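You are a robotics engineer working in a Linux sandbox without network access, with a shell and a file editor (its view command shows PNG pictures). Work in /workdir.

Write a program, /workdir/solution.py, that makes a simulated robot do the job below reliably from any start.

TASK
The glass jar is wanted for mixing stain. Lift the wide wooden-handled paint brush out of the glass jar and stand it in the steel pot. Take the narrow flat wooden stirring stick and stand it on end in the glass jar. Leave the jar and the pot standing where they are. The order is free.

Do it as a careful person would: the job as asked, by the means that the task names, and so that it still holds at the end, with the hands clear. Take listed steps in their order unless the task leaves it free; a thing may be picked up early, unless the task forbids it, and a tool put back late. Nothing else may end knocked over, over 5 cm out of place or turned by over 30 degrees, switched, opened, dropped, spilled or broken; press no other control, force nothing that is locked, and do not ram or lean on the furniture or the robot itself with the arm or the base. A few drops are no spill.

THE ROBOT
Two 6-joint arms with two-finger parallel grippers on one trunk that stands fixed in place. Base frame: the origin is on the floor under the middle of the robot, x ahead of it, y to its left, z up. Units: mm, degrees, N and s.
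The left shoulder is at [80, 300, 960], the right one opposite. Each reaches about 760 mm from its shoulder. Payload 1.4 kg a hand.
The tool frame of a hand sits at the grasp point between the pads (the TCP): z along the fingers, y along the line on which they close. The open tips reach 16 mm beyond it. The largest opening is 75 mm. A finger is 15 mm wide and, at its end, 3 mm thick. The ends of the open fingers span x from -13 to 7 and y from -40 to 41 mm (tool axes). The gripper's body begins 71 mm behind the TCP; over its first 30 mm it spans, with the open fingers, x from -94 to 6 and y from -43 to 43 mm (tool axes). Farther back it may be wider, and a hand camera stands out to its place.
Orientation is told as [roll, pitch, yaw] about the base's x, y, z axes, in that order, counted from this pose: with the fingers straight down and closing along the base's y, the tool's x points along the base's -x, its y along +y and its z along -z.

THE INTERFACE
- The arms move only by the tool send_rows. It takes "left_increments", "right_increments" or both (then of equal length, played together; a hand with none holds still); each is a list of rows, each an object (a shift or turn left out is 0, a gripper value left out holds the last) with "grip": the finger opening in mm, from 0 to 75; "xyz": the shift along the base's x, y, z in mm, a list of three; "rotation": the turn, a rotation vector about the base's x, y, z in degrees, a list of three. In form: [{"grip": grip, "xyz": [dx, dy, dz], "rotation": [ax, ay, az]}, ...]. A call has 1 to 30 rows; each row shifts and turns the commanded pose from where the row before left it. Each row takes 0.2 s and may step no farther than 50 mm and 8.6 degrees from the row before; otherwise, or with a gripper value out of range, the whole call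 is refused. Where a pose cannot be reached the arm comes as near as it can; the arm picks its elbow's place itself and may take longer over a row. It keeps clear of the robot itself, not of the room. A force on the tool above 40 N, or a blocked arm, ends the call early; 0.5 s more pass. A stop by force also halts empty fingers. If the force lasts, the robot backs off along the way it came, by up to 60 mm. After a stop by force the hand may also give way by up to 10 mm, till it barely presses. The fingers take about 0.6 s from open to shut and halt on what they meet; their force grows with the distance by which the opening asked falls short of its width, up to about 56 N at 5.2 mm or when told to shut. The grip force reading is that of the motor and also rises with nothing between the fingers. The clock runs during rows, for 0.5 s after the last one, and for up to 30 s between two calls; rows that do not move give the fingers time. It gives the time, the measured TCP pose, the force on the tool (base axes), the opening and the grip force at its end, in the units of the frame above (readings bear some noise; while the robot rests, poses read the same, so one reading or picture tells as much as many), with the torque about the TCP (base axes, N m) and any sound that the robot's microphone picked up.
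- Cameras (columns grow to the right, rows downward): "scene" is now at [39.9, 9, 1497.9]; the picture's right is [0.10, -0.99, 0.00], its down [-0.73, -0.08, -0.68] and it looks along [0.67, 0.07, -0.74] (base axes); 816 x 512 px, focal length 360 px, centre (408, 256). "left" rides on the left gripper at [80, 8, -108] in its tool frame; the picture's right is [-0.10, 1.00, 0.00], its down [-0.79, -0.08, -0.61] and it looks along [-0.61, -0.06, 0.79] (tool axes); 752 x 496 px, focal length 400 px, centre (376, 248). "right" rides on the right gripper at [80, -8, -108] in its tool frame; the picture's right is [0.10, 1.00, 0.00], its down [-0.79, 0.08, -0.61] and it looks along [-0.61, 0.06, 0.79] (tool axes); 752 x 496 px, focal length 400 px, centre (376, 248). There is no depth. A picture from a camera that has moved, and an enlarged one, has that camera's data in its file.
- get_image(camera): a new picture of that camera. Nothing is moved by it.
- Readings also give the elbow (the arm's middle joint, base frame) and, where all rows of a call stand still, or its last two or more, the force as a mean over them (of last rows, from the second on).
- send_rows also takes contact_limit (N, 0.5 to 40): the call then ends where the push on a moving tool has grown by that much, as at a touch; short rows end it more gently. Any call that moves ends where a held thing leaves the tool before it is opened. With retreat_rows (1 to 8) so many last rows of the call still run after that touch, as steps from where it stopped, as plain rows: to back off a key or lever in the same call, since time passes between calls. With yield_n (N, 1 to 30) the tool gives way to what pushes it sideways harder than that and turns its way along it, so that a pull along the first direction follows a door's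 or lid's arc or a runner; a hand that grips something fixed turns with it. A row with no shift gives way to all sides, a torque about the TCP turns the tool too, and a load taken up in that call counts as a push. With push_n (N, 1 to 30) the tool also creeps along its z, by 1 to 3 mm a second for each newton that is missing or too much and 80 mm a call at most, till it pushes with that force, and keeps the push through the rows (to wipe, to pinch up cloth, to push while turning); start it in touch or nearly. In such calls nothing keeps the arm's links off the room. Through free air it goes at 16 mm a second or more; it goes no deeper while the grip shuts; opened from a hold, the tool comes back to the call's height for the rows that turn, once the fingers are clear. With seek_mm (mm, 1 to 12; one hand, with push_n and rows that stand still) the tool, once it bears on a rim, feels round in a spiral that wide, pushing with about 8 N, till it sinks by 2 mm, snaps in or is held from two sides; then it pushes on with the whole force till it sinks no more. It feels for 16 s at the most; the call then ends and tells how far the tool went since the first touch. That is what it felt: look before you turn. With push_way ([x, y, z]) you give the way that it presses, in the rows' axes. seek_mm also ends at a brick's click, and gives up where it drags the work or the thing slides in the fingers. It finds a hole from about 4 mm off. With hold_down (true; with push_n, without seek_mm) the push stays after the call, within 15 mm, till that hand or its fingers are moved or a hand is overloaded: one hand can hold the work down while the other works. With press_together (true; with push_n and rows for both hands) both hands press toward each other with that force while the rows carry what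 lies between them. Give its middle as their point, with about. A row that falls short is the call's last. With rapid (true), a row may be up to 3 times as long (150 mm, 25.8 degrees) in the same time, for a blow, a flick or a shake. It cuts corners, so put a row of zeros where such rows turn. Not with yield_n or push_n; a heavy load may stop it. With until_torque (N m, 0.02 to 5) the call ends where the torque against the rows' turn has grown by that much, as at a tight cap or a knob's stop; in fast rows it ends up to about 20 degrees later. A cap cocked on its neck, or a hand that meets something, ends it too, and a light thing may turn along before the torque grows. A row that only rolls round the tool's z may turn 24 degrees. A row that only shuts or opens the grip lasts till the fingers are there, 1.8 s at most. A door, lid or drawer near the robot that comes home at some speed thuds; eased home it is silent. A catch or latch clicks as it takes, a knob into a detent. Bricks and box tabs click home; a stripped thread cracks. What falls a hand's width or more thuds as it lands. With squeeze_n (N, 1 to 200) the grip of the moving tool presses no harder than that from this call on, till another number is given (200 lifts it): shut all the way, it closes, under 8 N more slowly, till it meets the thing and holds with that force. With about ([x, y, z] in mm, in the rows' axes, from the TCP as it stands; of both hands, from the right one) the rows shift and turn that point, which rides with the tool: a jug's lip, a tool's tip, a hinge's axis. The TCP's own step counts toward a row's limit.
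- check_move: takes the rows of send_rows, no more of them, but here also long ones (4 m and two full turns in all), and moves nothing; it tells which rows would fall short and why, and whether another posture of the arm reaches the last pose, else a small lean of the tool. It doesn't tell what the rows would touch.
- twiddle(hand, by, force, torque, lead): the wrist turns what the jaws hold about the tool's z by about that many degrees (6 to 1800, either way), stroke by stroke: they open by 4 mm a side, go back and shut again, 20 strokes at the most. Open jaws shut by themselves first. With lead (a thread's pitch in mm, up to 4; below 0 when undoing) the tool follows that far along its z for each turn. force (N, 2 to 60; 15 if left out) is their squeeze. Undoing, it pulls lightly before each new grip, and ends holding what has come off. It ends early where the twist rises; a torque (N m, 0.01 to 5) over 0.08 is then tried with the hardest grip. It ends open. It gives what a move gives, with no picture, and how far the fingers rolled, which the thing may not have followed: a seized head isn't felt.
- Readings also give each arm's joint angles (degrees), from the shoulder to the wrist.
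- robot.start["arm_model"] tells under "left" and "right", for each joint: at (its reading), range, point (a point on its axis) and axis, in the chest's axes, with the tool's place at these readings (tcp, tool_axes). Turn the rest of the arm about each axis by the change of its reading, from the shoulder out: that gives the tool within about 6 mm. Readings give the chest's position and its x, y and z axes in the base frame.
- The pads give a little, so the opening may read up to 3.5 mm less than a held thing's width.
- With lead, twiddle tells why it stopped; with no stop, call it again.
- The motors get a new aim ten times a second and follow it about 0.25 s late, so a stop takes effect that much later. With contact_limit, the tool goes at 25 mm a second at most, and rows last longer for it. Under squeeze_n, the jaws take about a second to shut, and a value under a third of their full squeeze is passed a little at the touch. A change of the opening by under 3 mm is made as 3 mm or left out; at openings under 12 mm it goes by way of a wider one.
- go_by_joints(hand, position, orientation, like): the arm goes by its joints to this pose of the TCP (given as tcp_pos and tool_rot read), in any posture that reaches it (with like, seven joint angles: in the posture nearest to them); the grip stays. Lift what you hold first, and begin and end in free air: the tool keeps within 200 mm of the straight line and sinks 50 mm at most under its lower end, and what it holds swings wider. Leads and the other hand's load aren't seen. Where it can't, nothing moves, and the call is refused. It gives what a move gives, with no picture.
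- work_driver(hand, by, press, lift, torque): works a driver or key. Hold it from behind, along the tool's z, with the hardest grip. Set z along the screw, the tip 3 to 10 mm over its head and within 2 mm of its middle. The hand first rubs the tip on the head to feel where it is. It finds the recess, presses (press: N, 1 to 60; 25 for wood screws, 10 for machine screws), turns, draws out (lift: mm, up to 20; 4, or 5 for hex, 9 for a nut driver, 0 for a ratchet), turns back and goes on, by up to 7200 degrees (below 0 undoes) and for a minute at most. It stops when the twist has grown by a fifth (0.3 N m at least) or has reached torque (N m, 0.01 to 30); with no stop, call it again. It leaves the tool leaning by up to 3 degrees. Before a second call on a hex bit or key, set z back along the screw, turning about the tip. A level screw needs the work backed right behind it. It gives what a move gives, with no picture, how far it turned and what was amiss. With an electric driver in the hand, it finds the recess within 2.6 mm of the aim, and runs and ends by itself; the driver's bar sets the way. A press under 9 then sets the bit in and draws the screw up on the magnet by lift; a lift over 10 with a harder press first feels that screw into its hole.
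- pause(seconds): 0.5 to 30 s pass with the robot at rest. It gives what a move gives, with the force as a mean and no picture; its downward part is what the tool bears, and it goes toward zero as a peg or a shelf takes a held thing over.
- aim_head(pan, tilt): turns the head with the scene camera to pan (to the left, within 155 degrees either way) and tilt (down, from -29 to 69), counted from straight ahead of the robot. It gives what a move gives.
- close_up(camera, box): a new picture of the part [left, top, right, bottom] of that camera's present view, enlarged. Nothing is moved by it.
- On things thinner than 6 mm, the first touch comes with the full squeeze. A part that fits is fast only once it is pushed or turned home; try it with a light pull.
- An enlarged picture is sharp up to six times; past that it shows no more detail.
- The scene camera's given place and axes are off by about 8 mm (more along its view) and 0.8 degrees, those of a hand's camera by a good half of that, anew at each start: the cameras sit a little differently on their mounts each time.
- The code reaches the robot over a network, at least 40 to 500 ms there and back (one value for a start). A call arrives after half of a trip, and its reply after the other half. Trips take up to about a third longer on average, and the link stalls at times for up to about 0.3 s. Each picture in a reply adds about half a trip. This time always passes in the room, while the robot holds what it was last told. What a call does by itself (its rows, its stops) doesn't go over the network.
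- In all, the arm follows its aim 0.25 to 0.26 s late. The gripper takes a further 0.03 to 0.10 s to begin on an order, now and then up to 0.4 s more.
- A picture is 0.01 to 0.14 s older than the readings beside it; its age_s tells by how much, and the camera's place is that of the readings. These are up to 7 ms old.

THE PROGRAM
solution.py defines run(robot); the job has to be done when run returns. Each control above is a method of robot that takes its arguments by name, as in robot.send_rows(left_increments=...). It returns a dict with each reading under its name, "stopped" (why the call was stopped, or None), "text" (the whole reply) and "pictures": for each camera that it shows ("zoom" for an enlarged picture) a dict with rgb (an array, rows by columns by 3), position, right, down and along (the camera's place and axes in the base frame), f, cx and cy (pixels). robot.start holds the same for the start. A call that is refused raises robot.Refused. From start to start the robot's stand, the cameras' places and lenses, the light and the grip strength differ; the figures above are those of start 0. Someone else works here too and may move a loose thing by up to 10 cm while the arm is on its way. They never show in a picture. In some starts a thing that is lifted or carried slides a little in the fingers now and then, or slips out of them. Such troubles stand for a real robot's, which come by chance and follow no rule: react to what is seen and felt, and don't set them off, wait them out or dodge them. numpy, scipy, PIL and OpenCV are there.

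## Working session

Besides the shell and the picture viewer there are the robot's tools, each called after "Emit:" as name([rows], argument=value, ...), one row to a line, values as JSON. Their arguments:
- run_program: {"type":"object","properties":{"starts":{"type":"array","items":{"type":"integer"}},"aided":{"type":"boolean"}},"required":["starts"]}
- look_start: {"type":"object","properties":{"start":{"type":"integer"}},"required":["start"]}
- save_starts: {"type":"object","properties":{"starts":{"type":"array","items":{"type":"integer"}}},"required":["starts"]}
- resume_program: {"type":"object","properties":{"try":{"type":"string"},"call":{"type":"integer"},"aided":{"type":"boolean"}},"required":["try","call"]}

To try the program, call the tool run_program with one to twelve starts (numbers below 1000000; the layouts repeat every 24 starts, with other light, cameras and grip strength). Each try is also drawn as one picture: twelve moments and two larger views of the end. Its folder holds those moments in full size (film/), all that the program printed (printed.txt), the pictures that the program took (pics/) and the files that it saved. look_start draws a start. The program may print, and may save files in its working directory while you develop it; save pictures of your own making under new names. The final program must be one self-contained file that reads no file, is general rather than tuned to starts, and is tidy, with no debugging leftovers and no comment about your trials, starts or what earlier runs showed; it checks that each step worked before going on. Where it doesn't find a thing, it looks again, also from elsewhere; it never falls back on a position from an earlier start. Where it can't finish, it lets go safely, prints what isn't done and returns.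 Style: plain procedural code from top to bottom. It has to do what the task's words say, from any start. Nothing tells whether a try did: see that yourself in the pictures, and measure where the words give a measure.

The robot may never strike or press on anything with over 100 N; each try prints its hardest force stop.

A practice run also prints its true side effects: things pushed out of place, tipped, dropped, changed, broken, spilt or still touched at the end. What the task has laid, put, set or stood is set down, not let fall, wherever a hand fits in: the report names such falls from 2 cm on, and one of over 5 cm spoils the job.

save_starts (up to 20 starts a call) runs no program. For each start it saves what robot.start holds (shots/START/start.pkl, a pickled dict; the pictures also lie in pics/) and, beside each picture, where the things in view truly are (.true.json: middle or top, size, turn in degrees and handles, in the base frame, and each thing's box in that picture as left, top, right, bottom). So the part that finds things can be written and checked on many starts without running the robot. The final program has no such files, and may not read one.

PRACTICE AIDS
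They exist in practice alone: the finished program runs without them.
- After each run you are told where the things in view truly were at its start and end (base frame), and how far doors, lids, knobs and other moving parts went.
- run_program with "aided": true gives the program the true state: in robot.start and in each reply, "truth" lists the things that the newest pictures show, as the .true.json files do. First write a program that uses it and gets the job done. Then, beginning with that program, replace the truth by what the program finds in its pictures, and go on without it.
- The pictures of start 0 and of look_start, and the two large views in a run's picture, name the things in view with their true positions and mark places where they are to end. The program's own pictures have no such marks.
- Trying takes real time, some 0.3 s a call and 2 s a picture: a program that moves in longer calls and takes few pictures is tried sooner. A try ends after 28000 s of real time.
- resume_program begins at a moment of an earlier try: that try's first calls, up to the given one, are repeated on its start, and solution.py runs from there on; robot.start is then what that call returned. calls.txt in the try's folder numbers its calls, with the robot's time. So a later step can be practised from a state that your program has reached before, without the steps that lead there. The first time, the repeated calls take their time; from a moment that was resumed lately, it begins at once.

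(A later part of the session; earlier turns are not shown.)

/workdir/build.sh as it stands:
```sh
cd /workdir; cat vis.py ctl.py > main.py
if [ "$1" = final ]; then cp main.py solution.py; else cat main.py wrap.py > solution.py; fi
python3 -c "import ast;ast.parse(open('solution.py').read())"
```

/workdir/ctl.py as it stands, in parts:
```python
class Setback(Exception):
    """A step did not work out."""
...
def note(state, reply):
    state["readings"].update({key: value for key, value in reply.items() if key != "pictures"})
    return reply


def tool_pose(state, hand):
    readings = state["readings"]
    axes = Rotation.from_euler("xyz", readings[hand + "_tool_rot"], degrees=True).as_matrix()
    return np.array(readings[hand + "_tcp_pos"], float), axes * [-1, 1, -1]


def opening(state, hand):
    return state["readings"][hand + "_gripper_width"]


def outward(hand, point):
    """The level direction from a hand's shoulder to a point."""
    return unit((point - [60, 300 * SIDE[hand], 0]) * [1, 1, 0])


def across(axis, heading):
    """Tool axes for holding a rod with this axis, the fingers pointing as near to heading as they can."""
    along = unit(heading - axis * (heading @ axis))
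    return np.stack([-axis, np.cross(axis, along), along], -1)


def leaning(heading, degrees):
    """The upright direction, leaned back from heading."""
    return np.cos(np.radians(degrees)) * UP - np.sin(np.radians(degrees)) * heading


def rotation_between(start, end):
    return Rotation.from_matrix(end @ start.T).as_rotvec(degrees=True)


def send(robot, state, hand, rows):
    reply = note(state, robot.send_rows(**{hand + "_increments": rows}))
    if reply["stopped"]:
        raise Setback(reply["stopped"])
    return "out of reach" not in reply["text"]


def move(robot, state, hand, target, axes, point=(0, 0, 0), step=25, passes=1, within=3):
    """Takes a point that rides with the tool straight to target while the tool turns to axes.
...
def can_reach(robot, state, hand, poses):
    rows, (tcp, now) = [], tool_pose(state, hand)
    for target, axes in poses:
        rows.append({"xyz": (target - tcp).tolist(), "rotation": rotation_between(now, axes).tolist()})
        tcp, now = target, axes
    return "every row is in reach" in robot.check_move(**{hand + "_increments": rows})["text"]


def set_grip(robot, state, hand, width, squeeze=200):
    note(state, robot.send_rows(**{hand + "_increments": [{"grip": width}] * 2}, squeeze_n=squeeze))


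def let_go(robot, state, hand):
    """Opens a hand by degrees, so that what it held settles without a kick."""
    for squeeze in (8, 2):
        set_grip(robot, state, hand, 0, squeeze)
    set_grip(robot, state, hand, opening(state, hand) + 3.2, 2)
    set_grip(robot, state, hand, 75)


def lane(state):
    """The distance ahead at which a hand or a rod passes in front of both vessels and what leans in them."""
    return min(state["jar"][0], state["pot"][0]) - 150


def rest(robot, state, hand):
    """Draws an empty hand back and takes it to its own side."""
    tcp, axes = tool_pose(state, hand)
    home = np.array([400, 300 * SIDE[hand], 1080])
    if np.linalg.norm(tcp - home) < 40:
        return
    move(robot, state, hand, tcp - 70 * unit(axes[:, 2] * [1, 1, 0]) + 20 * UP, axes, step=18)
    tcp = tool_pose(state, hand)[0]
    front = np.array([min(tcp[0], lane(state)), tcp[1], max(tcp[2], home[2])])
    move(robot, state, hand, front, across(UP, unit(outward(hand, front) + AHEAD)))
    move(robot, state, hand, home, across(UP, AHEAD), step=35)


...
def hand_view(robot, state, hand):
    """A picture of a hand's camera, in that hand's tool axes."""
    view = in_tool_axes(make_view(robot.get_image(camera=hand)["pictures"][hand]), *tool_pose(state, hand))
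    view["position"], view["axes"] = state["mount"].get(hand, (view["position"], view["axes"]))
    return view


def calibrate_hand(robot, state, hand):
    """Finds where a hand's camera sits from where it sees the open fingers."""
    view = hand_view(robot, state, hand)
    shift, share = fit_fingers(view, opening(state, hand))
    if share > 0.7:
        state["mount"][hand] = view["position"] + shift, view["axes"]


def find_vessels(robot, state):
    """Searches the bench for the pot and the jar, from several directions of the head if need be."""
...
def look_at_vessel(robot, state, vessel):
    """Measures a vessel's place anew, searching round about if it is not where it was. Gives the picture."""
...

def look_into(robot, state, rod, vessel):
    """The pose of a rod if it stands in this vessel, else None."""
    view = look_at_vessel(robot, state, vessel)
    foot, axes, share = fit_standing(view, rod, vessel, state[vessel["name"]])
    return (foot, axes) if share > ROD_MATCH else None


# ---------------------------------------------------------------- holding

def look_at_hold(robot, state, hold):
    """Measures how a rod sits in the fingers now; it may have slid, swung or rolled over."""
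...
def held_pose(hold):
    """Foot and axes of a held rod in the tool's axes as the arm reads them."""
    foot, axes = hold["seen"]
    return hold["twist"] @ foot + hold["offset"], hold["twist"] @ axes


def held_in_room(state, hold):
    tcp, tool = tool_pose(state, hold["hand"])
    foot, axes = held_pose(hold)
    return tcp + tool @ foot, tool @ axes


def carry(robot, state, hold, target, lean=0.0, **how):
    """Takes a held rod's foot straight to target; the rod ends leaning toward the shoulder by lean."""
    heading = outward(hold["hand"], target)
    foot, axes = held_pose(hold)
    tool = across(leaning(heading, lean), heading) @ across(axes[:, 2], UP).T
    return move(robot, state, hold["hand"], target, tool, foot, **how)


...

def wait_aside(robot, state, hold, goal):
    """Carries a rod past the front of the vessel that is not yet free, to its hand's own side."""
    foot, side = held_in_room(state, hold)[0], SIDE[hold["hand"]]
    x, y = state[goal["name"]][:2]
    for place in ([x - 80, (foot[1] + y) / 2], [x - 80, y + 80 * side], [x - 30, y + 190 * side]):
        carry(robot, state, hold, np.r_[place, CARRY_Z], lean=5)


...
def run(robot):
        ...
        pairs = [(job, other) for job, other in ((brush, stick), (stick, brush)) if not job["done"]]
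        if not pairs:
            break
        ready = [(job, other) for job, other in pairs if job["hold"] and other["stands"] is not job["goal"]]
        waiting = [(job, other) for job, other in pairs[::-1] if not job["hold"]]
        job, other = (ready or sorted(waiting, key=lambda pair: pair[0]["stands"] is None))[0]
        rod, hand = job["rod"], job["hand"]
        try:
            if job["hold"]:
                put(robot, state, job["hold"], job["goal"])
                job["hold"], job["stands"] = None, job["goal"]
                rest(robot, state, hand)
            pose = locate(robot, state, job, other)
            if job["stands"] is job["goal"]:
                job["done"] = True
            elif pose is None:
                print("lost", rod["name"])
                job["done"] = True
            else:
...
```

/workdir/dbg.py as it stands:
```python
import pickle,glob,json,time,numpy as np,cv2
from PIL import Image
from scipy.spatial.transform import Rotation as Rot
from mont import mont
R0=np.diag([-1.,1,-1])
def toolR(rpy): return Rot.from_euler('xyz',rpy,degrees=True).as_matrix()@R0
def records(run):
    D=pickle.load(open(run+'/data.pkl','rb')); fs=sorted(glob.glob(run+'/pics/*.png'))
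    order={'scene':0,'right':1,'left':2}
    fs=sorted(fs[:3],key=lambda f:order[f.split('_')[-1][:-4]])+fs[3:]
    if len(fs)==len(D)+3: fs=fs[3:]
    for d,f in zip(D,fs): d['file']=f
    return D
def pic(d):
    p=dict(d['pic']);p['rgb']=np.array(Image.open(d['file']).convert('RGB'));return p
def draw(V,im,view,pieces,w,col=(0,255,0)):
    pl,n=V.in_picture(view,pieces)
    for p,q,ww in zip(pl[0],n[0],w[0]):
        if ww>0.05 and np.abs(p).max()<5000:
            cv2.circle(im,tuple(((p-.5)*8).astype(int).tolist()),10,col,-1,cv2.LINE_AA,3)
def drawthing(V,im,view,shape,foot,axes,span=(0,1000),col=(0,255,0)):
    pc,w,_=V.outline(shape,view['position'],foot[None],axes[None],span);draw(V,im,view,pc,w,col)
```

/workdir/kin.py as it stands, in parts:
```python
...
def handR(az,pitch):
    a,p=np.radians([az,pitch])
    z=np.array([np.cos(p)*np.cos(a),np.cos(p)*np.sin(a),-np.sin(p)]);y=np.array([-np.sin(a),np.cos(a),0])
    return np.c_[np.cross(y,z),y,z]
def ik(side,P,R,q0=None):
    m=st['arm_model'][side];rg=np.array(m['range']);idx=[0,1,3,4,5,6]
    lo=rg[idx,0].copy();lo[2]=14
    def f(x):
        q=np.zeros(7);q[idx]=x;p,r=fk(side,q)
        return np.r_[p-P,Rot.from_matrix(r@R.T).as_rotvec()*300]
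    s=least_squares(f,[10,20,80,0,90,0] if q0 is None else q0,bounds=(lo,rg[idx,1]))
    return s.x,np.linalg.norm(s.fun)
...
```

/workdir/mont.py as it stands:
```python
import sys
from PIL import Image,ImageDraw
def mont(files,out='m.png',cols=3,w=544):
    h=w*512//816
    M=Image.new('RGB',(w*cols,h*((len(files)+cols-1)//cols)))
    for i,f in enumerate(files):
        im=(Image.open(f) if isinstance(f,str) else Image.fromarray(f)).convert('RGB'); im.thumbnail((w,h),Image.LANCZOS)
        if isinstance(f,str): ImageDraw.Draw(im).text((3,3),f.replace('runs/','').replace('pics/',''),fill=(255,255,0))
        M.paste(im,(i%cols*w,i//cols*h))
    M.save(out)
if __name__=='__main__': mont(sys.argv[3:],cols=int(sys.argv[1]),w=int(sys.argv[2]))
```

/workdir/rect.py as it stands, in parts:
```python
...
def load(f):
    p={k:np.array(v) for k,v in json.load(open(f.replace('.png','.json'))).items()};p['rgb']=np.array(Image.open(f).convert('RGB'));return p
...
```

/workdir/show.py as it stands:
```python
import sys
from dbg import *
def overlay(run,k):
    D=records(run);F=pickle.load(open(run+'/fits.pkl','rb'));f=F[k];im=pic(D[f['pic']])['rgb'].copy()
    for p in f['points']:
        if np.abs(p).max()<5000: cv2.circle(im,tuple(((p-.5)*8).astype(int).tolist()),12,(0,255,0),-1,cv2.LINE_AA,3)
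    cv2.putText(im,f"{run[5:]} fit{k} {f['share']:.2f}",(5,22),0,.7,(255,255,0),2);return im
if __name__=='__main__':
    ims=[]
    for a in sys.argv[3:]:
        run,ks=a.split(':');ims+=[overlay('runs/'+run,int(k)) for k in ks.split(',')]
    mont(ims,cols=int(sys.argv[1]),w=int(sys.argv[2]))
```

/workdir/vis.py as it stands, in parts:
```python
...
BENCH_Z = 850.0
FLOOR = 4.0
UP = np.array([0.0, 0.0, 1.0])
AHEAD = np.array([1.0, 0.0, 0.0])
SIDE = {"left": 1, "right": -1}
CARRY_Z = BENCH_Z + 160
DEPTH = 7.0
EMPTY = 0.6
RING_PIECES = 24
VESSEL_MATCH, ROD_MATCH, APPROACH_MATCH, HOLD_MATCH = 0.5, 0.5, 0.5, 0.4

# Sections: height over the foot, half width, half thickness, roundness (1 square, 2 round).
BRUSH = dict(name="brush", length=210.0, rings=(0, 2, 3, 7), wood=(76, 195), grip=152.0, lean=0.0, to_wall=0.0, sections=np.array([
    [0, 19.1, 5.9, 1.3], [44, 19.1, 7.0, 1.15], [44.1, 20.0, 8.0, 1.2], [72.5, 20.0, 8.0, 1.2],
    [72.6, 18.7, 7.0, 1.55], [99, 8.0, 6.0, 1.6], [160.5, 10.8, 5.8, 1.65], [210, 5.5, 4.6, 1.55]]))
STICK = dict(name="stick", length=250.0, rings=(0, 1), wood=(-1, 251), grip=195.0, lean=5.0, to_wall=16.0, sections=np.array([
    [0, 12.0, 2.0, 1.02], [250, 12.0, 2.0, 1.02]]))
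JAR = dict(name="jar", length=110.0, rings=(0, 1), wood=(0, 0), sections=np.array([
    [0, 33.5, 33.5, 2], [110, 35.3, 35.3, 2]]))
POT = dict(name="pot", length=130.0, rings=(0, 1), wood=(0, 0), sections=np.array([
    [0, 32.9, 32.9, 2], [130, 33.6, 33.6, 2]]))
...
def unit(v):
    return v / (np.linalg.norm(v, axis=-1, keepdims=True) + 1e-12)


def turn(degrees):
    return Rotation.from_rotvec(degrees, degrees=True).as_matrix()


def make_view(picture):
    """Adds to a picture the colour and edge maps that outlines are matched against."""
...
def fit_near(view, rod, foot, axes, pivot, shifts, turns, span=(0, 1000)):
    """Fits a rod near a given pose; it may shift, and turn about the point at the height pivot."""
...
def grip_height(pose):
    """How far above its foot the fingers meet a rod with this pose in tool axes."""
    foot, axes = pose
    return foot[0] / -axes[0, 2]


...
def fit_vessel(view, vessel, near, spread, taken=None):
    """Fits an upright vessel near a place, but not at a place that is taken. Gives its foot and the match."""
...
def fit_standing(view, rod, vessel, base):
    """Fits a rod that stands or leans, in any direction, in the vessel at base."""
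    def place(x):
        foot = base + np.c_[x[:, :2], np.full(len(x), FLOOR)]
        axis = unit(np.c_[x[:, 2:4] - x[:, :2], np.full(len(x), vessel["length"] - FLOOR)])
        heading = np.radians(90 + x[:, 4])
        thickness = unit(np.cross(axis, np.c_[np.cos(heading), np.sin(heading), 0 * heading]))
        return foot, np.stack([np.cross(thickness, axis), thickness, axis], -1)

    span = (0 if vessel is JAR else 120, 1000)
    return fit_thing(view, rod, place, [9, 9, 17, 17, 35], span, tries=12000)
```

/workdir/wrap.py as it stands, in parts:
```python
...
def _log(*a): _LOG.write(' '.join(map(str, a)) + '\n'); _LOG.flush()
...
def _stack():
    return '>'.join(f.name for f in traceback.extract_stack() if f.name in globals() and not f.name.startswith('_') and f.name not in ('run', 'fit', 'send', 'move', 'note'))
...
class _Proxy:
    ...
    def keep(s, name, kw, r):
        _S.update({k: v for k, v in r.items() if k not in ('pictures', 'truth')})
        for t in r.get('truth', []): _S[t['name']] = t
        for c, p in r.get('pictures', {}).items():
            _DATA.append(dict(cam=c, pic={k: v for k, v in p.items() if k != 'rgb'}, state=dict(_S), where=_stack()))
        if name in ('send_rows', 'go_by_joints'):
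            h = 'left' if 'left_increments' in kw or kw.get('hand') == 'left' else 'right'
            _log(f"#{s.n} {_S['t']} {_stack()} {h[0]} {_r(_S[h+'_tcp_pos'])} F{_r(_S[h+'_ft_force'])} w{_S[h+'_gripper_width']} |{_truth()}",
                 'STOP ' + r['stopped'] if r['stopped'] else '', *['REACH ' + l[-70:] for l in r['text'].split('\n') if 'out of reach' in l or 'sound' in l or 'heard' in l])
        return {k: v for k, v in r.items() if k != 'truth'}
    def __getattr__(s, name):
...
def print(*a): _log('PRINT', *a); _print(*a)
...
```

```bash
cd /workdir && cat > t3.py <<'E'
from kin import *
for P in [(423,-80,1020),(510,-80,1045),(530,-80,1020),(610,-80,1045)]:
  for az in (0,-10,-20,-30):
    for pitch in (-25,-15,0):
        q,e=ik('left',np.array(P),handR(az,pitch));print(P,az,pitch,q.round().astype(int),round(e),end=' | ')
    print()
E
python3 t3.py; python3 show.py 2 816 014_start13:39 014_start18:$(grep -o "fit[0-9]* .*fit_standing" runs/014_start18/log.txt | tail -1 | sed 's/fit\([0-9]*\).*/\1/'); for d in runs/01[014]_*; do echo -n "$d "; grep fit_standing $d/log.txt | awk '{printf "%s ", $(NF-1)}' | cut -c1-40; echo; done
```

```text
(423, -80, 1020) 0 -25 [ 61  39 108 -88 145 -27] 49 | (423, -80, 1020) 0 -15 [ 63  38 111 -88 150 -26] 5 | (423, -80, 1020) 0 0 [ 63  27 108 -45 153   0] 0 | 
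(423, -80, 1020) -10 -25 [ 60  35 116 -88 135 -20] 40 | (423, -80, 1020) -10 -15 [ 61  34 119 -86 139 -18] 0 | (423, -80, 1020) -10 0 [ 60  22 115 -48 140   0] 0 | 
(423, -80, 1020) -20 -25 [ 57  32 122 -88 124 -14] 33 | (423, -80, 1020) -20 -15 [ 58  29 125 -83 126 -11] 0 | (423, -80, 1020) -20 0 [ 57  19 121 -49 127   0] 0 | 
(423, -80, 1020) -30 -25 [ 53  29 127 -88 112  -9] 30 | (423, -80, 1020) -30 -15 [ 54  26 129 -82 113  -7] 0 | (423, -80, 1020) -30 0 [ 54  16 124 -50 114   0] 0 | 
(510, -80, 1045) 0 -25 [ 53  48  94 -88 137 -28] 10 | (510, -80, 1045) 0 -15 [ 54  42  97 -73 141 -19] 0 | (510, -80, 1045) 0 0 [ 53  33  92 -35 143   0] 0 | 
(510, -80, 1045) -10 -25 [ 51  44 103 -88 127 -20] 2 | (510, -80, 1045) -10 -15 [ 51  37 104 -70 130 -13] 0 | (510, -80, 1045) -10 0 [ 51  29  98 -38 131   0] 0 | 
(510, -80, 1045) -20 -25 [ 48  41 109 -87 115 -13] 0 | (510, -80, 1045) -20 -15 [ 48  33 109 -69 117  -8] 0 | (510, -80, 1045) -20 0 [ 48  26 103 -39 118   0] 0 | 
(510, -80, 1045) -30 -25 [ 44  38 112 -86 103  -6] 0 | (510, -80, 1045) -30 -15 [ 44  31 113 -69 104  -4] 0 | (510, -80, 1045) -30 0 [ 44  24 106 -40 104   0] 0 | 
(530, -80, 1020) 0 -25 [ 51  54  90 -88 136 -27] 10 | (530, -80, 1020) 0 -15 [ 52  47  94 -74 139 -18] 0 | (530, -80, 1020) 0 0 [ 51  38  90 -38 141   0] 0 | 
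(530, -80, 1020) -10 -25 [ 49  49  99 -88 125 -18] 5 | (530, -80, 1020) -10 -15 [ 49  42 101 -72 128 -12] 0 | (530, -80, 1020) -10 0 [ 49  34  97 -41 129   0] 0 | 
(530, -80, 1020) -20 -25 [ 46  46 105 -88 113 -12] 2 | (530, -80, 1020) -20 -15 [ 46  39 106 -72 115  -7] 0 | (530, -80, 1020) -20 0 [ 46  31 102 -43 116   0] 0 | 
(530, -80, 1020) -30 -25 [ 42  45 108 -88 101  -5] 1 | (530, -80, 1020) -30 -15 [ 42  37 110 -72 102  -3] 0 | (530, -80, 1020) -30 0 [ 42  29 105 -44 102   0] 0 | 
(610, -80, 1045) 0 -25 [ 45  61  70 -74 130 -23] 0 | (610, -80, 1045) 0 -15 [ 45  54  72 -57 133 -15] 0 | (610, -80, 1045) 0 0 [ 45  49  66 -24 135   0] 0 | 
(610, -80, 1045) -10 -25 [ 42  56  79 -74 119 -15] 0 | (610, -80, 1045) -10 -15 [ 43  49  81 -57 121  -9] 0 | (610, -80, 1045) -10 0 [ 42  44  74 -28 122   0] 0 | 
(610, -80, 1045) -20 -25 [ 39  53  85 -73 108  -9] 0 | (610, -80, 1045) -20 -15 [ 40  46  86 -58 109  -5] 0 | (610, -80, 1045) -20 0 [ 39  41  79 -30 109   0] 0 | 
(610, -80, 1045) -30 -25 [ 36  51  87 -73  96  -3] 0 | (610, -80, 1045) -30 -15 [ 36  45  88 -58  96  -2] 0 | (610, -80, 1045) -30 0 [ 36  40  81 -31  96   0] 0 | 
runs/010_start0 0.89 0.85 0.96 0.86 

runs/010_start1 0.85 0.80 0.92 0.84 

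runs/010_start2 0.87 0.85 0.95 0.90 

runs/010_start3 0.80 0.82 0.91 0.80 

runs/011_start10 0.87 0.85 0.93 0.86 

runs/011_start11 0.88 0.84 0.93 0.90 

runs/011_start12 0.87 0.82 0.93 0.87 

runs/011_start13 0.72 0.74 0.75 0.74 0.74 0.75 0.74 0.74 

runs/011_start14 0.89 0.85 0.94 0.87 

runs/011_start15 0.84 0.83 0.95 0.87 

runs/011_start16 0.88 0.83 0.95 0.95 

runs/011_start9 0.86 0.83 0.95 0.85 

runs/014_start13 0.81 0.78 0.90 0.48 

runs/014_start17 0.90 

runs/014_start18 0.86 0.85 0.94 0.90 

runs/014_start19 0.86 0.80 0.93 0.83 

runs/014_start20 0.91 0.86 0.96 0.82 

runs/014_start21 0.88 0.80 0.95 0.64 

runs/014_start22 0.84 0.84 0.93 0.63 

runs/014_start23 0.88 0.85 0.94 0.68 
```

View /workdir/m.png

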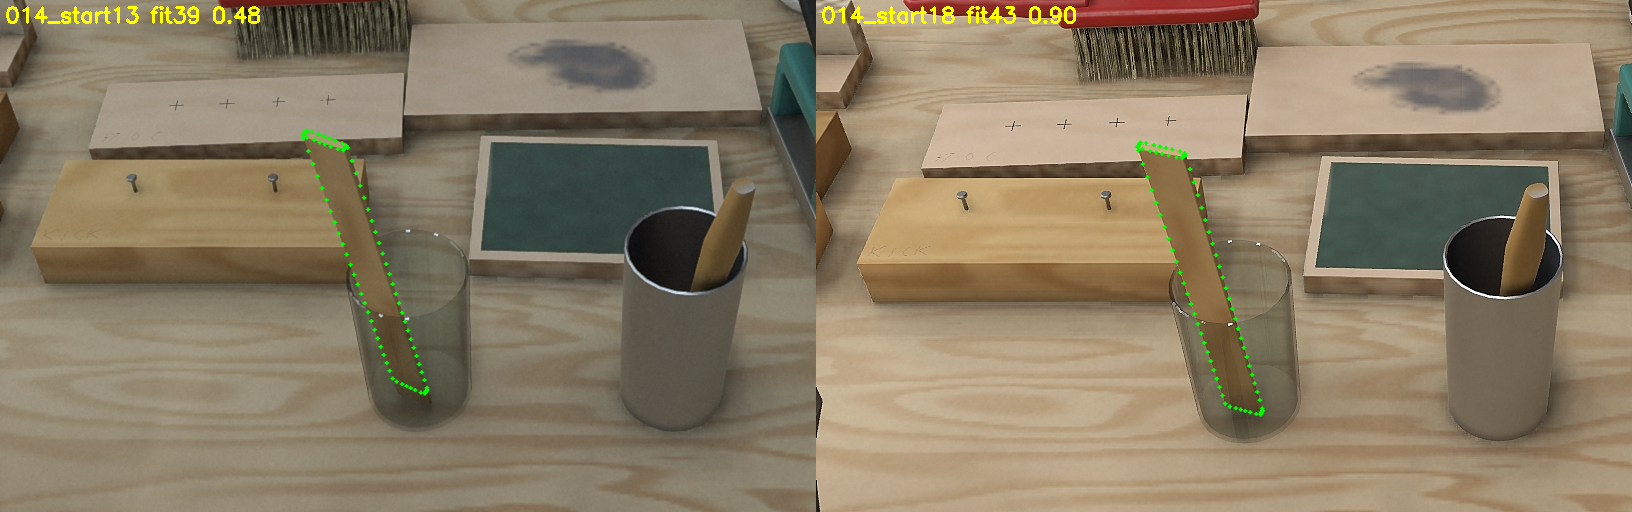

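```bash
cd /workdir && cat > t4.py <<'E'
import sys
from dbg import *
import vis as V
res={}
for run in sorted(glob.glob('runs/01[014]_*')):
    if run.endswith('011_start13') or run.endswith('start17'): continue
    D=records(run);F=pickle.load(open(run+'/fits.pkl','rb'))
    ks=[f['pic'] for f in F if 'fit_standing' in f['where']]
    o=run[5:]
    for k,cases in ((ks[1],[(V.STICK,V.POT,0),(V.BRUSH,V.POT,0)]),(ks[2],[(V.STICK,V.JAR,0),(V.BRUSH,V.JAR,0)]),(ks[-1],[(V.STICK,V.JAR,1)])):
        d=D[k];v=V.make_view(pic(d))
        for rod,ves,lab in cases:
            near=np.r_[d['state']['brush jar' if ves is V.JAR else 'stick pot']['centre'][:2],850]
            base,s=V.fit_vessel(v,ves,near,[15,15,.1])
            f,a,sh=V.fit_standing(v,rod,ves,base)
            o+=f" {rod['name']}/{ves['name']}/{lab} {sh:.2f}"
            if lab: o+=f" tilt {np.degrees(np.arccos(a[2,2])):.0f} true {d['state']['stir stick']['tilt']}"
    print(o,flush=True)
E
python3 t4.py; for d in runs/01[014]_*; do echo -n "$d "; grep "centre_over>fit_near" $d/log.txt | awk '{printf "%s ", $(NF-1)}'; echo -n " | take "; grep "take>fit_near" $d/log.txt | awk '{printf "%s ", $(NF-1)}' | cut -c1-45| tr -d '\n'; echo -n " | held min "; grep "fit_held" $d/log.txt | awk '{print $(NF-1)}' | sort | head -1| tr -d '\n';  echo -n " | vessel min "; grep "fit_vessel" $d/log.txt | awk '{print $(NF-1)}' | sort | head -1; done
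```

```text
010_start0 stick/pot/0 0.09 brush/pot/0 0.13 stick/jar/0 0.24 brush/jar/0 0.28 stick/jar/1 0.72 tilt 26 true 26
010_start1 stick/pot/0 0.10 brush/pot/0 0.12 stick/jar/0 0.20 brush/jar/0 0.42 stick/jar/1 0.71 tilt 26 true 26
010_start2 stick/pot/0 0.11 brush/pot/0 0.13 stick/jar/0 0.25 brush/jar/0 0.32 stick/jar/1 0.85 tilt 26 true 26
010_start3 stick/pot/0 0.10 brush/pot/0 0.14 stick/jar/0 0.20 brush/jar/0 0.30 stick/jar/1 0.64 tilt 27 true 26
011_start10 stick/pot/0 0.11 brush/pot/0 0.14 stick/jar/0 0.26 brush/jar/0 0.32 stick/jar/1 0.76 tilt 26 true 26
011_start11 stick/pot/0 0.11 brush/pot/0 0.13 stick/jar/0 0.23 brush/jar/0 0.29 stick/jar/1 0.87 tilt 25 true 26
011_start12 stick/pot/0 0.09 brush/pot/0 0.14 stick/jar/0 0.17 brush/jar/0 0.27 stick/jar/1 0.76 tilt 25 true 26
011_start14 stick/pot/0 0.12 brush/pot/0 0.13 stick/jar/0 0.27 brush/jar/0 0.31 stick/jar/1 0.85 tilt 26 true 26
011_start15 stick/pot/0 0.10 brush/pot/0 0.14 stick/jar/0 0.23 brush/jar/0 0.30 stick/jar/1 0.83 tilt 26 true 26
011_start16 stick/pot/0 0.09 brush/pot/0 0.13 stick/jar/0 0.21 brush/jar/0 0.28 stick/jar/1 0.86 tilt 10 true 10
011_start9 stick/pot/0 0.11 brush/pot/0 0.15 stick/jar/0 0.16 brush/jar/0 0.27 stick/jar/1 0.78 tilt 25 true 26
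014_start13 stick/pot/0 0.10 brush/pot/0 0.12 stick/jar/0 0.18 brush/jar/0 0.28 stick/jar/1 0.48 tilt 11 true 9
014_start18 stick/pot/0 0.11 brush/pot/0 0.13 stick/jar/0 0.22 brush/jar/0 0.31 stick/jar/1 0.89 tilt 10 true 10
014_start19 stick/pot/0 0.11 brush/pot/0 0.14 stick/jar/0 0.22 brush/jar/0 0.27 stick/jar/1 0.83 tilt 13 true 12
014_start20 stick/pot/0 0.10 brush/pot/0 0.13 stick/jar/0 0.19 brush/jar/0 0.27 stick/jar/1 0.83 tilt 8 true 9
014_start21 stick/pot/0 0.10 brush/pot/0 0.15 stick/jar/0 0.15 brush/jar/0 0.28 stick/jar/1 0.63 tilt 13 true 12
014_start22 stick/pot/0 0.10 brush/pot/0 0.12 stick/jar/0 0.23 brush/jar/0 0.31 stick/jar/1 0.63 tilt 10 true 10
014_start23 stick/pot/0 0.11 brush/pot/0 0.13 stick/jar/0 0.27 brush/jar/0 0.28 stick/jar/1 0.73 tilt 7 true 6
runs/010_start0 0.86 0.88 0.87 0.91 0.91  | take 0.77 0.90 0.84 0.93 0.82 0.79 0.76 0.75  | held min 0.36 | vessel min 0.71
runs/010_start1 0.84 0.85 0.94 0.93  | take 0.87 0.81 0.74 0.80 0.79 0.69  | held min 0.51 | vessel min 0.68
runs/010_start2 0.80 0.77 0.93 0.93  | take 0.99 0.95 0.83 0.98 0.81 0.80  | held min 0.37 | vessel min 0.73
runs/010_start3 0.85 0.84 0.86 0.84 0.84  | take 0.84 0.85 0.81 0.94 0.88 0.84  | held min 0.43 | vessel min 0.69
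runs/011_start10 0.83 0.86 0.96  | take 0.98 0.92 0.86 0.96 0.93 0.79  | held min 0.38 | vessel min 0.78
runs/011_start11 0.88 0.83 0.95 0.94  | take 0.86 0.85 0.75 0.98 0.92 0.89  | held min 0.43 | vessel min 0.73
runs/011_start12 0.84 0.84 0.94 0.95  | take 0.99 0.93 0.88 0.97 0.82 0.74  | held min 0.39 | vessel min 0.67
runs/011_start13  | take 0.31 0.32 0.30 0.31 0.31 0.30 0.29 0.30 0.30  | held min  | vessel min 0.69
runs/011_start14 0.86 0.85 0.96 0.93  | take 0.99 0.97 0.97 0.98 0.95 0.92  | held min 0.34 | vessel min 0.77
runs/011_start15 0.86 0.95 0.95  | take 0.89 0.97 0.92 0.90 0.93 0.87  | held min 0.28 | vessel min 0.73
runs/011_start16 0.85 0.85 0.81 0.96 0.93  | take 0.90 0.80 0.70 0.92 0.85 0.74  | held min 0.29 | vessel min 0.73
runs/011_start9 0.86 0.82 0.96 0.96 0.97  | take 0.89 0.99 0.92 0.94 0.85 0.77  | held min 0.43 | vessel min 0.69
runs/014_start13 0.82 0.80 0.96 0.95  | take 0.90 0.94 0.83 0.95 0.89 0.87  | held min 0.39 | vessel min 0.68
runs/014_start17  | take 0.98 0.99 0.96  | held min 0.86 | vessel min 0.19
runs/014_start18 0.82 0.86 0.85 0.96 0.97  | take 0.99 0.91 0.90 0.95 0.95 0.94  | held min 0.54 | vessel min 0.77
runs/014_start19 0.86 0.95 0.97  | take 0.98 0.98 0.97 0.96 0.91 0.92  | held min 0.36 | vessel min 0.67
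runs/014_start20 0.87 0.87 0.96  | take 0.81 0.97 0.93 0.95 0.97 0.88  | held min 0.33 | vessel min 0.74
runs/014_start21 0.86 0.87 0.97 0.97  | take 0.98 0.97 0.96 0.92 0.92 0.92  | held min 0.48 | vessel min 0.71
runs/014_start22 0.86 0.85  | take 0.84 0.98 0.89 0.96 0.89 0.87  | held min 0.31 | vessel min 0.74
runs/014_start23 0.88 0.96 0.96  | take 0.85 0.97 0.99 0.98 0.98 0.92 0.91 0.93  | held min 0.49 | vessel min 0.72
```

```bash
cd /workdir && cp ctl.py ctl_v1.py && python3 - <<'E'
s=open('ctl.py').read()

a=s.index('def look_into');b=s.index('# ---------------------------------------------------------------- holding')
s=s[:a]+'''def look_into(robot, state, rod, vessel):
    """The pose of a rod if it stands in this vessel, else None."""
    view = look_at_vessel(robot, state, vessel)
    foot, axes, share = fit_standing(view, rod, vessel, state[vessel["name"]])
    return (foot, axes) if share > rod["match"] else None


'''+s[b:]

a=s.index('def carry(');b=s.index('def wait_aside')
s=s[:a]+'''def carrying_axes(hand, axes, target, lean):
    """Tool axes that make a rod, which has these axes in the tool, lean toward the shoulder by lean."""
    heading = outward(hand, target)
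    return across(leaning(heading, lean), heading) @ across(axes[:, 2], UP).T


def carry(robot, state, hold, target, lean=0.0, **how):
    """Takes a held rod's foot straight to target."""
    foot, axes = held_pose(hold)
    return move(robot, state, hold["hand"], target, carrying_axes(hold["hand"], axes, target, lean), foot, **how)


def clearance(state, tcp, tool, free):
    """The room round an open hand at this pose. A vessel other than the free one counts as tall and wide."""
    centres = tcp + HAND_BALLS[:, :3] @ tool.T
    gaps = [centres[:, 2] - BENCH_Z]
    for vessel in (JAR, POT):
        radius, height = (36, vessel["length"]) if vessel is free else (50, 220)
        offset = centres - state[vessel["name"]]
        beside, above = np.linalg.norm(offset[:, :2], axis=1) - radius, offset[:, 2] - height
        gaps.append(np.hypot(np.maximum(beside, 0), np.maximum(above, 0)))
    return (np.min(gaps, 0) - HAND_BALLS[:, 3]).min()


def choose_grasp(robot, state, hand, rod, vessel, foot, axes):
    """Tool axes for taking a standing rod: across its width or its faces, clear of both vessels and in reach."""
    point = foot + rod["grip"] * axes[:, 2]
    clear = np.r_[state[vessel["name"]][:2], CARRY_Z]
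    options = []
    for swing in range(-60, 61, 3):
        square = across(axes[:, 2], turn(swing * UP) @ outward(hand, point))
        askew = np.degrees(np.arccos(min(abs(square[:, 2] @ axes[:, 1]), 1)))
        for pitch in (0, -8, 8, -16, 16):
            tool = square @ turn([0, pitch, 0])
            way = [point - APPROACH * level(tool[:, 2]), point + DEPTH * tool[:, 2]]
            if min(clearance(state, tcp, tool, vessel) for tcp in way) > 12:
                options.append((min(askew, 100 - askew) + 0.1 * abs(swing) + 0.3 * abs(pitch), tool, way))
    for _, tool, way in sorted(options, key=lambda option: option[0])[:40]:
        raised = carrying_axes(hand, tool.T @ axes, clear, LIFT_LEAN)
        poses = [(tcp, tool) for tcp in way] + [(clear - raised @ tool.T @ (foot - way[1]), raised)]
        if can_reach(robot, state, hand, poses):
            return tool
    return None


def take(robot, state, hand, rod, tool, foot, axes):
    """Closes a hand on a standing rod, guided by the hand's camera. Gives the hold."""
    wanted = tool.T @ axes
    before = foot + rod["grip"] * axes[:, 2] - APPROACH * level(tool[:, 2])
    front = np.array([min(before[0], lane(state)), before[1], max(before[2], 1050)])
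    move(robot, state, hand, front, across(UP, unit(tool[:, 2] + outward(hand, front))), step=35)
    move(robot, state, hand, before, tool, passes=2, within=6)

    tcp, tool = tool_pose(state, hand)
    seen, spread, gap = (tool.T @ (foot - tcp), tool.T @ axes), ([16, 18, 20], [6, 4, 4]), 30
    for attempt in range(8):
        view = hand_view(robot, state, hand)
        *seen, share = fit_near(view, rod, *seen, rod["grip"], *spread, span=(rod["grip"] - 90, 1000))
        if share < APPROACH_MATCH:
            raise Setback(f"the {hand} hand's camera does not find the {rod['name']}")
        miss = seen[0] + rod["grip"] * seen[1][:, 2] + DEPTH * UP
        askew = rotation_between(wanted, seen[1])
        slack = 1 + 0.25 * max(attempt - 3, 0)
        if (np.abs(miss) < slack * np.array([6, 2.5, 5])).all() and np.linalg.norm(askew) < slack * 5:
            break
        tcp, tool = tool_pose(state, hand)
        aligned = tool @ turn(askew * (1 if gap else 0.6))
        place = tcp + tool @ (miss - DEPTH * UP)
        move(robot, state, hand, place + (DEPTH - gap) * aligned[:, 2], aligned, step=12, passes=3, within=2)
        moved, turned = tool_pose(state, hand)
        seen = turned.T @ (tcp + tool @ seen[0] - moved), turned.T @ tool @ seen[1]
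        spread, gap = ([5, 5, 7], [4, 2.5, 2.5]), 0
    else:
        raise Setback(f"the {hand} hand does not settle round the {rod['name']}")

    tcp, tool = tool_pose(state, hand)
    twist = tool.T @ axes @ seen[1].T
    offset = tool.T @ (foot - tcp) - twist @ seen[0]
    across_width = abs(seen[1][1, 0]) > 0.7
    set_grip(robot, state, hand, 0)
    return dict(hand=hand, rod=rod, seen=seen, twist=twist, offset=offset, width=rod["widths"][0 if across_width else 1])


def lift_clear(robot, state, hold, over):
    """Raises a held rod until its foot is above both rims, allowing for what it slides on the way."""
    for _ in range(4):
        look_at_hold(robot, state, hold)
        if held_in_room(state, hold)[0][2] > CARRY_Z - 12:
            return
        carry(robot, state, hold, np.r_[over[:2], CARRY_Z], LIFT_LEAN, step=14, passes=2, within=8)
    raise Setback(f"the {hold['rod']['name']} does not come clear")


'''+s[b:]

a=s.index('def wait_aside');
s=s[:a]+'''def wait_aside(robot, state, hold):
    """Carries a rod to its hand's own side, past the front of whichever vessel is on the way."""
    foot, side = held_in_room(state, hold)[0], SIDE[hold["hand"]]
    x, y, _ = max(state["jar"], state["pot"], key=lambda base: side * base[1])
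    detour = [[x - 80, y - 80 * side], [x - 80, y + 80 * side]] if side * (y - foot[1]) > 50 else []
    for place in detour + [[x - 30, y + 190 * side]]:
        carry(robot, state, hold, np.r_[place, CARRY_Z], lean=5)
    look_at_hold(robot, state, hold)


def centre_over(robot, state, hold, vessel):
    """Brings a held rod's foot over the middle of a vessel, by the head camera."""
    rod, spread = hold["rod"], [12, 12, 3]
    for attempt in range(7):
        look_at_hold(robot, state, hold)
        view = look_at_vessel(robot, state, vessel)
        foot, axes = held_in_room(state, hold)
        found, _, share = fit_near(view, rod, foot, axes, 0, spread, [4, 4, 8], span=(0, rod["grip"] - 45))
        if share < rod["match"]:
            raise Setback(f"the head camera does not find the held {rod['name']}")
        hold["offset"] = hold["offset"] + tool_pose(state, hold["hand"])[1].T @ (found - foot)
        base = state[vessel["name"]]
        if np.linalg.norm((base - found)[:2]) < 4 + max(attempt - 2, 0):
            return
        above = max(found[2], base[2] + vessel["length"] + 22)
        carry(robot, state, hold, np.r_[base[:2], above], step=12, passes=2, within=2.5)
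        spread = [7, 7, 1]
    raise Setback(f"the {rod['name']} does not settle over the {vessel['name']}")


def lower(robot, state, hold, vessel):
    """Lowers a rod into a vessel step by step until the arm no longer follows, then takes the pressure off.

    On the way a rod that cannot stand by itself goes over to the near wall and leans toward it.
    Gives the foot's height over the vessel's floor.
    """
    hand, rod = hold["hand"], hold["rod"]
    floor, rim = state[vessel["name"]] + FLOOR * UP, vessel["length"] - FLOOR
    height = held_in_room(state, hold)[0][2] - floor[2]
    lag, under_way = 0.0, False
    while height + grip_height(hold["seen"]) > rim + 14:
        step = 14 if height > 24 else 4
        if step > 4:
            share = np.clip((rim - 10 - height) / (rim - 55), 0, 1)
            place = floor + (height - step) * UP - share * rod["to_wall"] * outward(hand, floor)
            carry(robot, state, hold, place, share * rod["lean"], step=10)
        else:
            send(robot, state, hand, [{"xyz": [0, 0, -step / 2]}] * 2)
        progress = height - (held_in_room(state, hold)[0][2] - floor[2])
        height -= progress
        under_way = under_way or progress > 0.6 * step
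        lag = 0.0 if progress > 0.6 * step else lag + step - progress
        if lag > step + (5 if under_way else 20):
            break
    send(robot, state, hand, [{"xyz": [0, 0, lag / 2]}] * 2)
    return height


def put(robot, state, hold, vessel):
    """Stands a held rod on a vessel's floor and lets go."""
    hand, name = hold["hand"], vessel["name"]
    carry(robot, state, hold, np.r_[state[name][:2], CARRY_Z], passes=2, within=6)
    centre_over(robot, state, hold, vessel)
    height = lower(robot, state, hold, vessel)
    if height > 45:
        to_rim = vessel["length"] - FLOOR - height
        if abs(to_rim) < 25:
            hold["offset"] = hold["offset"] + tool_pose(state, hand)[1].T @ (to_rim * UP)
        raise Setback(f"the {hold['rod']['name']} does not go down into the {name}")
    let_go(robot, state, hand)


# ---------------------------------------------------------------- the job

def other_job(state, job):
    return next(other for other in state["jobs"] if other is not job)


def locate(robot, state, job):
    """Looks which vessel a rod stands in, if any. Gives its pose there."""
    taken = other_job(state, job)["stands"]
    for vessel in sorted((JAR, POT), key=lambda vessel: vessel is not job["stands"]):
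        pose = None if vessel is taken else look_into(robot, state, job["rod"], vessel)
        if pose is not None:
            job["stands"], job["done"] = vessel, vessel is job["goal"]
            return pose
    job["stands"] = None
    raise Setback(f"the {job['rod']['name']} stands in neither vessel")


def fetch(robot, state, job, pose):
    """Lifts a rod out of the vessel it stands in, by choice with the hand on its goal's side."""
    rod, vessel, other = job["rod"], job["stands"], other_job(state, job)
    toward_goal = state[job["goal"]["name"]][1] - state[vessel["name"]][1]
    for hand in sorted(SIDE, key=lambda hand: -SIDE[hand] * toward_goal):
        busy = other["hold"] and other["hold"]["hand"] == hand
        tool = None if busy else choose_grasp(robot, state, hand, rod, vessel, *pose)
        if tool is not None:
            job["hold"] = take(robot, state, hand, rod, tool, *pose)
            lift_clear(robot, state, job["hold"], state[vessel["name"]])
            job["stands"] = None
            return
    raise Setback(f"no free hand can get at the {rod['name']}")


def regroup(robot, state):
    """Takes both hands to their own sides, with whatever they still hold, and finds the vessels anew."""
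    note(state, robot.pause(seconds=0.5))
    for hand in SIDE:
        job = next((job for job in state["jobs"] if job["hold"] and job["hold"]["hand"] == hand), None)
        if job and opening(state, hand) > EMPTY:
            lift_clear(robot, state, job["hold"], held_in_room(state, job["hold"])[0])
            job["stands"] = None
            wait_aside(robot, state, job["hold"])
            continue
        if job:
            job["hold"] = None
        if opening(state, hand) < 70:
            set_grip(robot, state, hand, 75)
        rest(robot, state, hand)
    find_vessels(robot, state)


def next_job(state):
    """A held rod whose goal is free comes first, then a rod in the wrong vessel, then one that has fallen."""
    def rank(job):
        if job["hold"]:
            return 3 if other_job(state, job)["stands"] is job["goal"] else job["rod"] is STICK
        return (2 if job["stands"] else 2.5) + job["misses"]

    return min((job for job in state["jobs"] if not job["done"]), key=rank, default=None)


def advance(robot, state, job):
    """Does the next step of a job."""
    if job["hold"]:
        hand = job["hold"]["hand"]
        put(robot, state, job["hold"], job["goal"])
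        job["hold"], job["stands"] = None, job["goal"]
        rest(robot, state, hand)
    pose = locate(robot, state, job)
    if not job["done"]:
        fetch(robot, state, job, pose)
        if other_job(state, job)["stands"] is job["goal"]:
            wait_aside(robot, state, job["hold"])


def run(robot):
    jobs = [dict(rod=STICK, stands=POT, goal=JAR, hold=None, done=False, misses=0),
            dict(rod=BRUSH, stands=JAR, goal=POT, hold=None, done=False, misses=0)]
    state = dict(jobs=jobs, readings={}, mount={}, head_shift=np.zeros(3))
    note(state, robot.start)
    for hand in SIDE:
        calibrate_hand(robot, state, hand)
        tcp, axes = tool_pose(state, hand)
        move(robot, state, hand, tcp + 75 * UP, turn([0, -10, 0]) @ axes)
        move(robot, state, hand, np.array([400, 300 * SIDE[hand], 1080]), across(UP, AHEAD))
    for _ in range(ATTEMPTS):
        try:
            regroup(robot, state)
            while (job := next_job(state)) is not None:
                advance(robot, state, job)
            break
        except (Setback, robot.Refused) as setback:
            print("setback:", setback)
    print("done:", [job["done"] for job in jobs])
'''
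s=s.replace('''def across(axis''','''def level(direction):
    return unit(direction * [1, 1, 0])


def across(axis''').replace('return unit((point - [60, 300 * SIDE[hand], 0]) * [1, 1, 0])','return level(point - [60, 300 * SIDE[hand], 0])').replace('unit(axes[:, 2] * [1, 1, 0])','level(axes[:, 2])')
s=s.replace('''        if job["hold"]:
            return 3 if other_job(state, job)["stands"] is job["goal"] else job["rod"] is STICK
        return (2 if job["stands"] else 2.5) + job["misses"]''','''        if job["hold"]:
            return 4 if other_job(state, job)["stands"] is job["goal"] else job["rod"] is STICK
        return 2 if job["stands"] else 3''').replace(', misses=0','')
open('ctl.py','w').write(s)
s=open('vis.py').read()
s=s.replace('VESSEL_MATCH, ROD_MATCH, APPROACH_MATCH, HOLD_MATCH = 0.5, 0.5, 0.5, 0.4','''VESSEL_MATCH, APPROACH_MATCH, HOLD_MATCH = 0.5, 0.5, 0.4
APPROACH = 75.0
LIFT_LEAN = 14.0
ATTEMPTS = 8
HAND_BALLS = np.array([[-3, 40, 0, 16], [-3, -40, 0, 16], [-17, 42, -45, 28], [-17, -42, -45, 28],
                       [-44, 0, -110, 62], [-44, 0, -190, 62], [40, 0, -108, 20], [80, 0, -108, 28]])''')
s=s.replace('lean=0.0, to_wall=0.0,','lean=0.0, to_wall=0.0, match=0.52, widths=(20, 10),').replace('lean=5.0, to_wall=16.0,','lean=5.0, to_wall=16.0, match=0.38, widths=(22, 2),')
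s=s.replace('[9, 9, 17, 17, 35], span, tries=12000','[13, 13, 18, 18, 40], span, tries=16000')
open('vis.py','w').write(s)
s=open('wrap.py').read()
s=s.replace('''        return {k: v for k, v in r.items() if k != 'truth'}''','''        if name == 'check_move': _log('CHECK', _stack(), r['text'][:260].replace('\\n', ' '))
        return {k: v for k, v in r.items() if k != 'truth'}''')
open('wrap.py','w').write(s)
E
sh build.sh dev
```

```text
(no output)
```

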